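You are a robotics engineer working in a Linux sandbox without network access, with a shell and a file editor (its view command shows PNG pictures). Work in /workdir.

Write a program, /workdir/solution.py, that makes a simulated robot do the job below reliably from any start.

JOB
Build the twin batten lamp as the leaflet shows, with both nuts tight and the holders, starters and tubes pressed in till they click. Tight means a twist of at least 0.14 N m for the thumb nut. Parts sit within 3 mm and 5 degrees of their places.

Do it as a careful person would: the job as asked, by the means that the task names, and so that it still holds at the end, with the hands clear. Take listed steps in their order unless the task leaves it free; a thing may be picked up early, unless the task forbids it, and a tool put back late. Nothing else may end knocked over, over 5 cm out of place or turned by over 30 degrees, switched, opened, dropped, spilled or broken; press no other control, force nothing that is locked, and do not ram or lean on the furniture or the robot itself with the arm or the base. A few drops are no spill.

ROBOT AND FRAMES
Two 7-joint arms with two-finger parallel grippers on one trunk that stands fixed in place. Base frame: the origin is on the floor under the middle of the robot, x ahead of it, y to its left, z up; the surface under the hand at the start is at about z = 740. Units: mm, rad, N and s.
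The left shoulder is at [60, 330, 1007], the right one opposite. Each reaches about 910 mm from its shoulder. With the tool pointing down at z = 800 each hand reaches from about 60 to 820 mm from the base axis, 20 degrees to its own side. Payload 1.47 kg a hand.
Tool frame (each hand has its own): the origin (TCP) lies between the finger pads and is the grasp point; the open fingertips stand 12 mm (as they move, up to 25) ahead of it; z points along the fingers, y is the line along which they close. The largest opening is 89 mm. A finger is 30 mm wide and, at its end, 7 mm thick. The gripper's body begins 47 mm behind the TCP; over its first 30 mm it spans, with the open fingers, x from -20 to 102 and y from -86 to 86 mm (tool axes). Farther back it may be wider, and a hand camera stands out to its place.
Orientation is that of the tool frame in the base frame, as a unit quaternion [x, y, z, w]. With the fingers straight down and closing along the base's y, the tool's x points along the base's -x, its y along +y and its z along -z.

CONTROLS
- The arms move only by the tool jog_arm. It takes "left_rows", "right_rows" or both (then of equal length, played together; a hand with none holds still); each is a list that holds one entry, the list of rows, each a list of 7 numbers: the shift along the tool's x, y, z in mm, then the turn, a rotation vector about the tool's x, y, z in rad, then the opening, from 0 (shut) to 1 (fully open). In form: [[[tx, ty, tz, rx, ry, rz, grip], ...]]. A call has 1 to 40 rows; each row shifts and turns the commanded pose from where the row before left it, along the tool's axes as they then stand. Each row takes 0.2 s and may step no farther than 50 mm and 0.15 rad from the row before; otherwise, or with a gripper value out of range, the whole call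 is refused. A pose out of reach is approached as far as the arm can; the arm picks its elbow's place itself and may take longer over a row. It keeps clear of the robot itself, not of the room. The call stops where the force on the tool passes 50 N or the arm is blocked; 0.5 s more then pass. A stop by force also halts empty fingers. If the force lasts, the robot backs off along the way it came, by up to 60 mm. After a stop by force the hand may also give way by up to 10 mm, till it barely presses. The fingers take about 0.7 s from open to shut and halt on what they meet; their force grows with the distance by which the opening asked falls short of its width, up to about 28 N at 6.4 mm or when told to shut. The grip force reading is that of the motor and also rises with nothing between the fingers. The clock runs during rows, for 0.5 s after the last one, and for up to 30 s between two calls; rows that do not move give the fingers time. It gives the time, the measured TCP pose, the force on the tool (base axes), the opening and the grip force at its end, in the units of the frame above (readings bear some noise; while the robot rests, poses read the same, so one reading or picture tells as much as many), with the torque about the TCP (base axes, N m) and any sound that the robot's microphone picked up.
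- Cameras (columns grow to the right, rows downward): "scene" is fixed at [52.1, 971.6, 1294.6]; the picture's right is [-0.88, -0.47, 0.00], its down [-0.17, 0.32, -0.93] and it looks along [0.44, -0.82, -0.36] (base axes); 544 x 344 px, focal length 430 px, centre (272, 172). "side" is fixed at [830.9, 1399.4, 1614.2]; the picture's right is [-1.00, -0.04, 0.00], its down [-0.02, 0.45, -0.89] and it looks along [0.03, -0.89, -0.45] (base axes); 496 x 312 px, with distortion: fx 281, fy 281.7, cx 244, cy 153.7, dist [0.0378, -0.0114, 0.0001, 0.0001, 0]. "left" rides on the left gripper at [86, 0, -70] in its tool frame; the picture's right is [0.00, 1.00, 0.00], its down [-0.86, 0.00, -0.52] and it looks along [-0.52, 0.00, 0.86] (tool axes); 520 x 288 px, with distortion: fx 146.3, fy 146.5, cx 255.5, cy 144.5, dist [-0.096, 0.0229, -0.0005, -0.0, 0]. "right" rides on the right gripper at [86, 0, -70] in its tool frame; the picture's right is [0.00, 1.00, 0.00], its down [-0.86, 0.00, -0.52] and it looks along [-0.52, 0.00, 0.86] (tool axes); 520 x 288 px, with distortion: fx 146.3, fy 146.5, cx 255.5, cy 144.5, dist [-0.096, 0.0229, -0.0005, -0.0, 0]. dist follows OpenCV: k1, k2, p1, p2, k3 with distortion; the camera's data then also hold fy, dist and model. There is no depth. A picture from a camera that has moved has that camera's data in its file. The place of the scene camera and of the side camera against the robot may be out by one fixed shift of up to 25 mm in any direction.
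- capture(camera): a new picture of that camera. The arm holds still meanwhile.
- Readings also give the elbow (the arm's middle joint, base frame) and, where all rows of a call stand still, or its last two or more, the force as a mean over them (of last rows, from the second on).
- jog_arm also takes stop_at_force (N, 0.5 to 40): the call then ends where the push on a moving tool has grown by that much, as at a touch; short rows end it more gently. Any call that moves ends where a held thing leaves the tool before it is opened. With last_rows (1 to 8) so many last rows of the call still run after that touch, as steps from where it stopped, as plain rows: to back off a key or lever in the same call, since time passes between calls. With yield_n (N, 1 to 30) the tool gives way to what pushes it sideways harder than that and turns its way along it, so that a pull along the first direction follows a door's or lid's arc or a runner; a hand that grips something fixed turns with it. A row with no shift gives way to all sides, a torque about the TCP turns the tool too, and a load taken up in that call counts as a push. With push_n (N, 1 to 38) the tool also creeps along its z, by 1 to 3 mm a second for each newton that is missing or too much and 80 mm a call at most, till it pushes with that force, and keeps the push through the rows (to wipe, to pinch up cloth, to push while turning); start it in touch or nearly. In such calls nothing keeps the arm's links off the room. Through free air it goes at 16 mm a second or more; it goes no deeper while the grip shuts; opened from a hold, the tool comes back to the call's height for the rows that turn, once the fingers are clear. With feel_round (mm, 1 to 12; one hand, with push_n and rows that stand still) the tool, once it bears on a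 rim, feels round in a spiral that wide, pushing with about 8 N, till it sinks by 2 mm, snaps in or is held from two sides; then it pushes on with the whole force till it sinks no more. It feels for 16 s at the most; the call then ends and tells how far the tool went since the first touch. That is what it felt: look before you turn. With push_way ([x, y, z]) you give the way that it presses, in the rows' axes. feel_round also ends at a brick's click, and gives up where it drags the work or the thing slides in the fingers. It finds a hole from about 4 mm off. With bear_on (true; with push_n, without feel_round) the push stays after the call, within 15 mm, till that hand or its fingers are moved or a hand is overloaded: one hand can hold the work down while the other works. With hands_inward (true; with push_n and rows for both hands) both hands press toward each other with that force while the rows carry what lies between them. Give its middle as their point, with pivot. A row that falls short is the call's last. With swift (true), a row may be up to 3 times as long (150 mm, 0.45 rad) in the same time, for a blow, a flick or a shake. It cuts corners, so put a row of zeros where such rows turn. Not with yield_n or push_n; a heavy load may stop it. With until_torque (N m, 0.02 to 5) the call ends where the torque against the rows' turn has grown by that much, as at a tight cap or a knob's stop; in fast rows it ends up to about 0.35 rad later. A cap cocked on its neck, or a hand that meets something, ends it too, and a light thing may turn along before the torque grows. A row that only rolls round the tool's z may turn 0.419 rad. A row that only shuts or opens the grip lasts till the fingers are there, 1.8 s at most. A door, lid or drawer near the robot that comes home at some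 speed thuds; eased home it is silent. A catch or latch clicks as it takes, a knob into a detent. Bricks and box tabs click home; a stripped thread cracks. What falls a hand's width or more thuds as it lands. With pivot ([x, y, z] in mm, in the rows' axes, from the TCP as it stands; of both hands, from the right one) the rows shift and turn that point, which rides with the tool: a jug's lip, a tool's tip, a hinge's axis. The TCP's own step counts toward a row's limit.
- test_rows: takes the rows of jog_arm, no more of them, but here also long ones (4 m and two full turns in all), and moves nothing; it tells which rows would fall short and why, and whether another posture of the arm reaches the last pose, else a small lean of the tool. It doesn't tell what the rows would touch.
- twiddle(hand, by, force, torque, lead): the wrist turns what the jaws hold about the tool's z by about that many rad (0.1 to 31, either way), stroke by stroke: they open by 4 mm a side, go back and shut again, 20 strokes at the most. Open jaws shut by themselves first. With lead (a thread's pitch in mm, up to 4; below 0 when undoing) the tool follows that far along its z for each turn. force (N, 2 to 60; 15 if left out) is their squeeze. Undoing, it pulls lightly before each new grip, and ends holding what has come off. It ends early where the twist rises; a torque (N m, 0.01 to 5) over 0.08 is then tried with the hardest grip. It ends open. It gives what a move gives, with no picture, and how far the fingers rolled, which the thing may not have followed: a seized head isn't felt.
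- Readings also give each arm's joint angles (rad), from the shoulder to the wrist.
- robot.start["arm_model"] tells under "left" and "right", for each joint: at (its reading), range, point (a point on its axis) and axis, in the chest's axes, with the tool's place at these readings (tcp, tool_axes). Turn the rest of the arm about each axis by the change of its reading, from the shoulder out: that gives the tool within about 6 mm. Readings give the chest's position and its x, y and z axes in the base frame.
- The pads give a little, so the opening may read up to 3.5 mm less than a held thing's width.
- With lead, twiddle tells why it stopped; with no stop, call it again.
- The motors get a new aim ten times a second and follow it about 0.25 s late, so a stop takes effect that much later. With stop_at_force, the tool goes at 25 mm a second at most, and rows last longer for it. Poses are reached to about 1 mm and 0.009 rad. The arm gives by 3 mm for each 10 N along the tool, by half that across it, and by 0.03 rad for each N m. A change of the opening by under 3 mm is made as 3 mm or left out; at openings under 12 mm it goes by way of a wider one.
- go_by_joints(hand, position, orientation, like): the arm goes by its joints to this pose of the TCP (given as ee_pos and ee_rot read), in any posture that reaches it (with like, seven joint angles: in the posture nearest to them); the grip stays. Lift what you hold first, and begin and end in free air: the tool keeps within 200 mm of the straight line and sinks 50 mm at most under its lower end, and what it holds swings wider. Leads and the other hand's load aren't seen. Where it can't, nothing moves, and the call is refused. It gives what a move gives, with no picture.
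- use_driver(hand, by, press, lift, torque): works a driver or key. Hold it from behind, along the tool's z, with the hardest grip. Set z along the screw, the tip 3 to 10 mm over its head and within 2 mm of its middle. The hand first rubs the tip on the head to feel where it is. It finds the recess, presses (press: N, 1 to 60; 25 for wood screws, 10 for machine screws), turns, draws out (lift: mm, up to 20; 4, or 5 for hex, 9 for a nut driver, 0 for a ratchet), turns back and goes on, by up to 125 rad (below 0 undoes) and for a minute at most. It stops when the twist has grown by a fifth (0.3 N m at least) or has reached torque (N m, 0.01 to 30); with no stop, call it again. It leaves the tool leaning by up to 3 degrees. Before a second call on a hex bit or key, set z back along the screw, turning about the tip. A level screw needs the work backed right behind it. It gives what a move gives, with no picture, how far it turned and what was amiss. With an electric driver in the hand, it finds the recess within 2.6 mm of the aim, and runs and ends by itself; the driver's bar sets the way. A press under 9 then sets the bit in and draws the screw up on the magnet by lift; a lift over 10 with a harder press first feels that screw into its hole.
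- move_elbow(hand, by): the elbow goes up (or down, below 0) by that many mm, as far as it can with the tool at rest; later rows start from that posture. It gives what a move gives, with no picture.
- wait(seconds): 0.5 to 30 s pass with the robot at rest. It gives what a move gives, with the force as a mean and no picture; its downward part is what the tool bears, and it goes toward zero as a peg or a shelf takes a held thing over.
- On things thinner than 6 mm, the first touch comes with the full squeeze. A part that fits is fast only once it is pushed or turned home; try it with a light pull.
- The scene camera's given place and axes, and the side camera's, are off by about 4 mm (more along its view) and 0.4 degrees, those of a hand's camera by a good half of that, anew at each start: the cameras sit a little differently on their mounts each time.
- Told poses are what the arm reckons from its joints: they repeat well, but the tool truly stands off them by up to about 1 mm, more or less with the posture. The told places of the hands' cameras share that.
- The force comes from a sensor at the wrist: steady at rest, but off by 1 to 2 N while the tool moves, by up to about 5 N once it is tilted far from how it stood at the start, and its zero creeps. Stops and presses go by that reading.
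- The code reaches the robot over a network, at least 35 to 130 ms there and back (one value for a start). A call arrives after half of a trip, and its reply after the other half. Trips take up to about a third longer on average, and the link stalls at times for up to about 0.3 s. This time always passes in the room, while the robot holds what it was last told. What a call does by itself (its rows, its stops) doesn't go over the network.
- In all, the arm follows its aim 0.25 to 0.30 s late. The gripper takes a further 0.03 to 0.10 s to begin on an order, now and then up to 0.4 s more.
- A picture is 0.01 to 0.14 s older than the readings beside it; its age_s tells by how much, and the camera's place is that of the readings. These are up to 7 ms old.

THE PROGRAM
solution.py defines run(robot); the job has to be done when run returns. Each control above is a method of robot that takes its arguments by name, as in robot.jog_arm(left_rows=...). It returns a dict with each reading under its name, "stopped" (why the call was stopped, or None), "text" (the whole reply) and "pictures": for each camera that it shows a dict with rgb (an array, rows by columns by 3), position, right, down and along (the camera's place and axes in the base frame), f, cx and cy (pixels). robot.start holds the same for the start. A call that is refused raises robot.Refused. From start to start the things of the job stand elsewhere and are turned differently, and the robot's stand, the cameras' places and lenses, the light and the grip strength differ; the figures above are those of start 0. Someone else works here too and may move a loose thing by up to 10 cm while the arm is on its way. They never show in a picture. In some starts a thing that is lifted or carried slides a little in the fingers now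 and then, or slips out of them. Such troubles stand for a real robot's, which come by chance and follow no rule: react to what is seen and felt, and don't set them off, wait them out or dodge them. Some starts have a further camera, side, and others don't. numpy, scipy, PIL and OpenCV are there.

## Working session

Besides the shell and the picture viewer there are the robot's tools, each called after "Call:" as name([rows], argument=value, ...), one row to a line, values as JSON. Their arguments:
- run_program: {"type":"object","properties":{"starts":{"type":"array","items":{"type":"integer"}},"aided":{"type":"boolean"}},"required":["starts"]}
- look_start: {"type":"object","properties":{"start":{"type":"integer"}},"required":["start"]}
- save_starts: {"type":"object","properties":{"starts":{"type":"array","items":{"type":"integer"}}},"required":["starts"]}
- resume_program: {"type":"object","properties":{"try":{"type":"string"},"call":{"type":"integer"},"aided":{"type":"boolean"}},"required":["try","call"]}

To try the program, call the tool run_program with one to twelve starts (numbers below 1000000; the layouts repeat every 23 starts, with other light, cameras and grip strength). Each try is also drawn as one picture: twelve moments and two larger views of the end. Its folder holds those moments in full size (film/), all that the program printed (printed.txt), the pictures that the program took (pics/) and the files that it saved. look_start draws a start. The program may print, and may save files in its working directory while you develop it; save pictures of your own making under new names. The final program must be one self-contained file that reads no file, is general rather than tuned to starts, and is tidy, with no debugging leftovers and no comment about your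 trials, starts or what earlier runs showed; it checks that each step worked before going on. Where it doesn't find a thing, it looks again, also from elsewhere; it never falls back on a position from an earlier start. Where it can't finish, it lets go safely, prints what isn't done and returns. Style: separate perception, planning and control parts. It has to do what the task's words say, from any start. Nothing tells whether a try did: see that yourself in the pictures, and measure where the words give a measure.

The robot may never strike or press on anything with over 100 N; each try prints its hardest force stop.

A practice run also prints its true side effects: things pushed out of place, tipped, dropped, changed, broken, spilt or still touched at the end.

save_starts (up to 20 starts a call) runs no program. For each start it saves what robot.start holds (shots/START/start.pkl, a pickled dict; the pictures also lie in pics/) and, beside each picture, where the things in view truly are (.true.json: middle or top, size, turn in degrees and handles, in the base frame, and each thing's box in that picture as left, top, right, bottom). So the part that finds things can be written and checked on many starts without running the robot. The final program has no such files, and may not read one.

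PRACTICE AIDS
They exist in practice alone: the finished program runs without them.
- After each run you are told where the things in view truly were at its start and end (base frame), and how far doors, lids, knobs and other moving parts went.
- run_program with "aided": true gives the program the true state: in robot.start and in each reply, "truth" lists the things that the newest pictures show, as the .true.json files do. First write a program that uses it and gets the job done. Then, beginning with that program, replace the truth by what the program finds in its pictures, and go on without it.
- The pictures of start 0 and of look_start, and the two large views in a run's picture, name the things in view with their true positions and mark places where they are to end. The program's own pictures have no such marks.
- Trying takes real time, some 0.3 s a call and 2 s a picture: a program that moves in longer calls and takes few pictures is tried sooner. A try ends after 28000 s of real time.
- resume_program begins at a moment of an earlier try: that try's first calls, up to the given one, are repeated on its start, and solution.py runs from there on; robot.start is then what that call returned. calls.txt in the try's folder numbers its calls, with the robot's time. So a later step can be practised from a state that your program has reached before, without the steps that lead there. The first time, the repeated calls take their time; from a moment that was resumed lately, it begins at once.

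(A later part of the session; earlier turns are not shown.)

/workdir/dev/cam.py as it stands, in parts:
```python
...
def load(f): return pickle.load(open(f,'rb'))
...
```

```bash
cd /workdir && python3 - <<'E'
import json,glob,cv2,numpy as np,os
def proj(c,p):
    d=np.array(p,float)-np.array(c['position'])
    v=np.array([d@np.array(c['right']),d@np.array(c['down']),d@np.array(c['along'])])
    if v[2]<30: return None
    K=np.array([[c['f'],0,c['cx']],[0,c.get('fy',c['f']),c['cy']],[0,0,1]])
    if abs(v[0]/v[2])>1.7 or abs(v[1]/v[2])>1.0: return None
    uv,_=cv2.projectPoints(v[None],np.zeros(3),np.zeros(3),K,np.array(c.get('dist',[0]*5),float))
    return uv.ravel(),np.linalg.norm(d)
f=sorted(glob.glob('runs/025_start122/pics/*.json'))
print(len(f), json.load(open(f[5])).keys())
rows=[]
for run,pts in (('025_start122',[(642,-93,787),(550,-93,787)]),('025_start124',[(549,-143,787),(642,-143,787)])):
    fs=sorted(glob.glob(f'runs/{run}/pics/*.json'))
    fs=[x for x in fs if 'true' not in x and ('left' in x or 'right' in x)]
    for p in pts:
        c=[]
        for x in fs:
            n=int(os.path.basename(x).split('_')[0])
            if n<400: continue
            r=proj(json.load(open(x)),p)
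            if r and 35<r[0][0]<485 and 35<r[0][1]<200: c.append((r[1],x,r[0]))
        c.sort(key=lambda t:t[0])
        ims=[]
        for d,x,uv in c[:6]:
            im=cv2.imread(x[:-5]+'.png'); u,v=map(int,uv)
            t=cv2.resize(im[v-35:v+35,u-35:u+35],(220,220),interpolation=cv2.INTER_CUBIC)
            cv2.putText(t,os.path.basename(x)[:-5]+' '+str(p[0]),(2,14),0,0.45,(0,0,255),1); ims.append(t)
        while len(ims)<6: ims.append(np.zeros((220,220,3),np.uint8))
        rows.append(np.hstack(ims))
cv2.imwrite('/tmp/holders.png',np.vstack(rows))
t=json.load(open(glob.glob('shots/0/pics/*scene*.true.json')[0])) if glob.glob('shots/0/pics/*scene*.true.json') else None
print(json.dumps(t)[:2500])
E
ls pics | head; ls data | head -30; ls /tmp/*leaf* 2>/dev/null
```

```text
158 dict_keys(['position', 'right', 'down', 'along', 'f', 'cx', 'cy', 'fy', 'dist', 'model', 'age_s'])
{"time_s": 0.0, "things": [{"name": "lamp driver", "centre": [416.0, 386.0, 764.0], "size": [128.0, 36.0, 26.0], "yaw": 149.0, "tilt": 10, "foot_top_z": [740.0, 788.0], "box": [238, 292, 285, 343]}, {"name": "thumb nut", "centre": [584.0, 476.0, 764.0], "size": [22.0, 22.0, 38.0], "yaw": 110.0, "tilt": 79, "foot_top_z": [749.0, 778.0], "box": [156, 301, 172, 323]}, {"name": "thumb nut", "centre": [620.0, 369.0, 764.0], "size": [22.0, 22.0, 38.0], "yaw": 58.0, "tilt": 80, "foot_top_z": [750.0, 778.0], "box": [174, 270, 194, 285]}, {"name": "tube holder", "centre": [404.0, -128.0, 747.0], "size": [14.0, 24.0, 47.0], "yaw": 40.0, "tilt": 90, "foot_top_z": [740.0, 754.0], "box": [343, 210, 361, 219]}, {"name": "tube holder", "centre": [441.0, -359.0, 761.0], "size": [14.0, 24.0, 47.0], "yaw": 124.0, "tilt": 90, "foot_top_z": [754.0, 768.0], "box": [358, 177, 370, 186]}, {"name": "tube holder",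 "centre": [461.0, -311.0, 761.0], "size": [14.0, 24.0, 47.0], "yaw": 52.0, "tilt": 90, "foot_top_z": [754.0, 768.0], "box": [346, 181, 361, 189]}, {"name": "tube holder", "centre": [421.0, -169.0, 747.0], "size": [14.0, 24.0, 47.0], "yaw": -89.0, "tilt": 90, "foot_top_z": [740.0, 754.0], "box": [344, 204, 356, 213]}, {"name": "starter", "centre": [648.0, -281.0, 765.0], "size": [21.0, 21.0, 42.0], "yaw": -117.0, "tilt": 90, "foot_top_z": [754.0, 775.0], "box": [293, 174, 304, 183]}, {"name": "starter", "centre": [686.0, -190.0, 765.0], "size": [21.0, 21.0, 42.0], "yaw": -141.0, "tilt": 90, "foot_top_z": [754.0, 775.0], "box": [272, 180, 280, 189]}, {"name": "light tube", "centre": [668.0, 60.0, 770.0], "size": [314.0, 16.0, 16.0], "yaw": -90.0, "tilt": 0, "foot_top_z": [762.0, 778.0], "box": [206, 194, 268, 241]}, {"name": "light tube", "centre": [720.0, 60.0, 770.0], "size": [314.0, 16.0, 16.0], "yaw": -90.0, "tilt": 0, "foot_top_z": [762.0, 778.0], "box": [190, 191, 254, 236]}, {"name": "batten tray", "centre": [545.0, 60.0, 767.0], "size": [344.0, 128.0, 26.0], "yaw": -90.0, "tilt": 0, "foot_top_z": [754.0, 780.0], "box": [224, 197, 325, 265]}, {"name": "batten kit board", "centre": [600.0, 60.0, 755.0], "size": [860.0, 330.0, 30.0], "yaw": -90.0, "tilt": 0, "foot_top_z": [740.0, 770.0], "box": [93, 169, 366, 344]}]}
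0
1
10
11
12
13
14
15
16
17
18
19
2
20
21
22
3
4
5
6
7
8
9
```

View /tmp/holders.png

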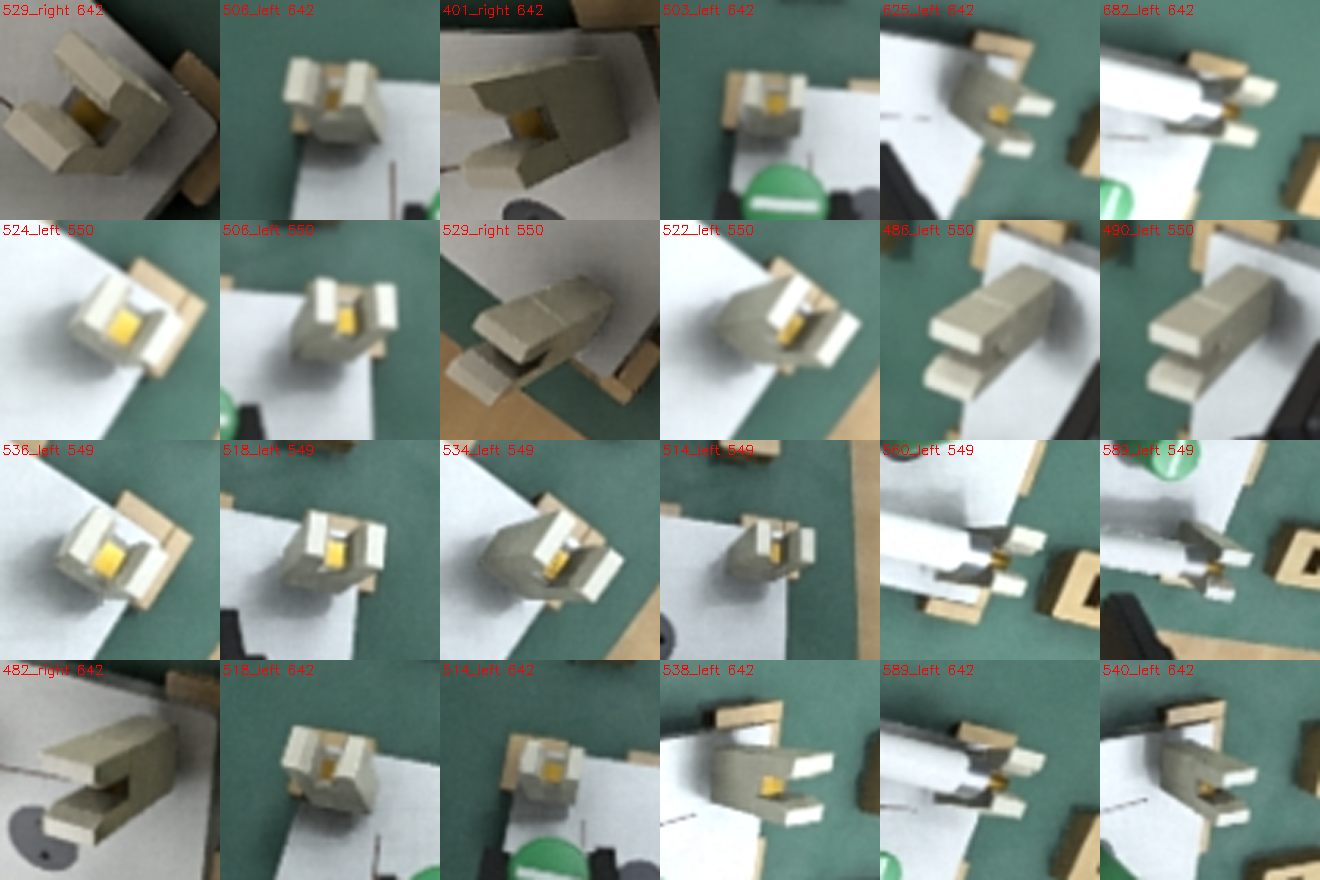

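```bash
cd /workdir && md5sum solution.py runs/025_start*/solution.py | cut -d' ' -f1 | sort | uniq -c; grep -n "^TIGHT" solution.py; for d in runs/025_start*; do echo "$d fitted=$(grep -c '^Fitted' $d/printed.txt) setbacks=$(grep -c '^Setback' $d/printed.txt) $(tail -1 $d/printed.txt)"; done
```

```text
     13 6262a6052b40256c331ea91e3b66fc72
1676:TIGHT = 0.22    # N m to which the thumb nuts are turned
runs/025_start113 fitted=11 setbacks=2 The lamp is built.
runs/025_start114 fitted=11 setbacks=0 The lamp is built.
runs/025_start117 fitted=11 setbacks=1 The lamp is built.
runs/025_start118 fitted=11 setbacks=0 The lamp is built.
runs/025_start119 fitted=11 setbacks=2 The lamp is built.
runs/025_start120 fitted=11 setbacks=0 The lamp is built.
runs/025_start121 fitted=11 setbacks=0 The lamp is built.
runs/025_start122 fitted=11 setbacks=2 The lamp is built.
runs/025_start123 fitted=11 setbacks=0 The lamp is built.
runs/025_start124 fitted=11 setbacks=0 The lamp is built.
runs/025_start153 fitted=11 setbacks=0 The lamp is built.
runs/025_start93 fitted=11 setbacks=0 The lamp is built.
```

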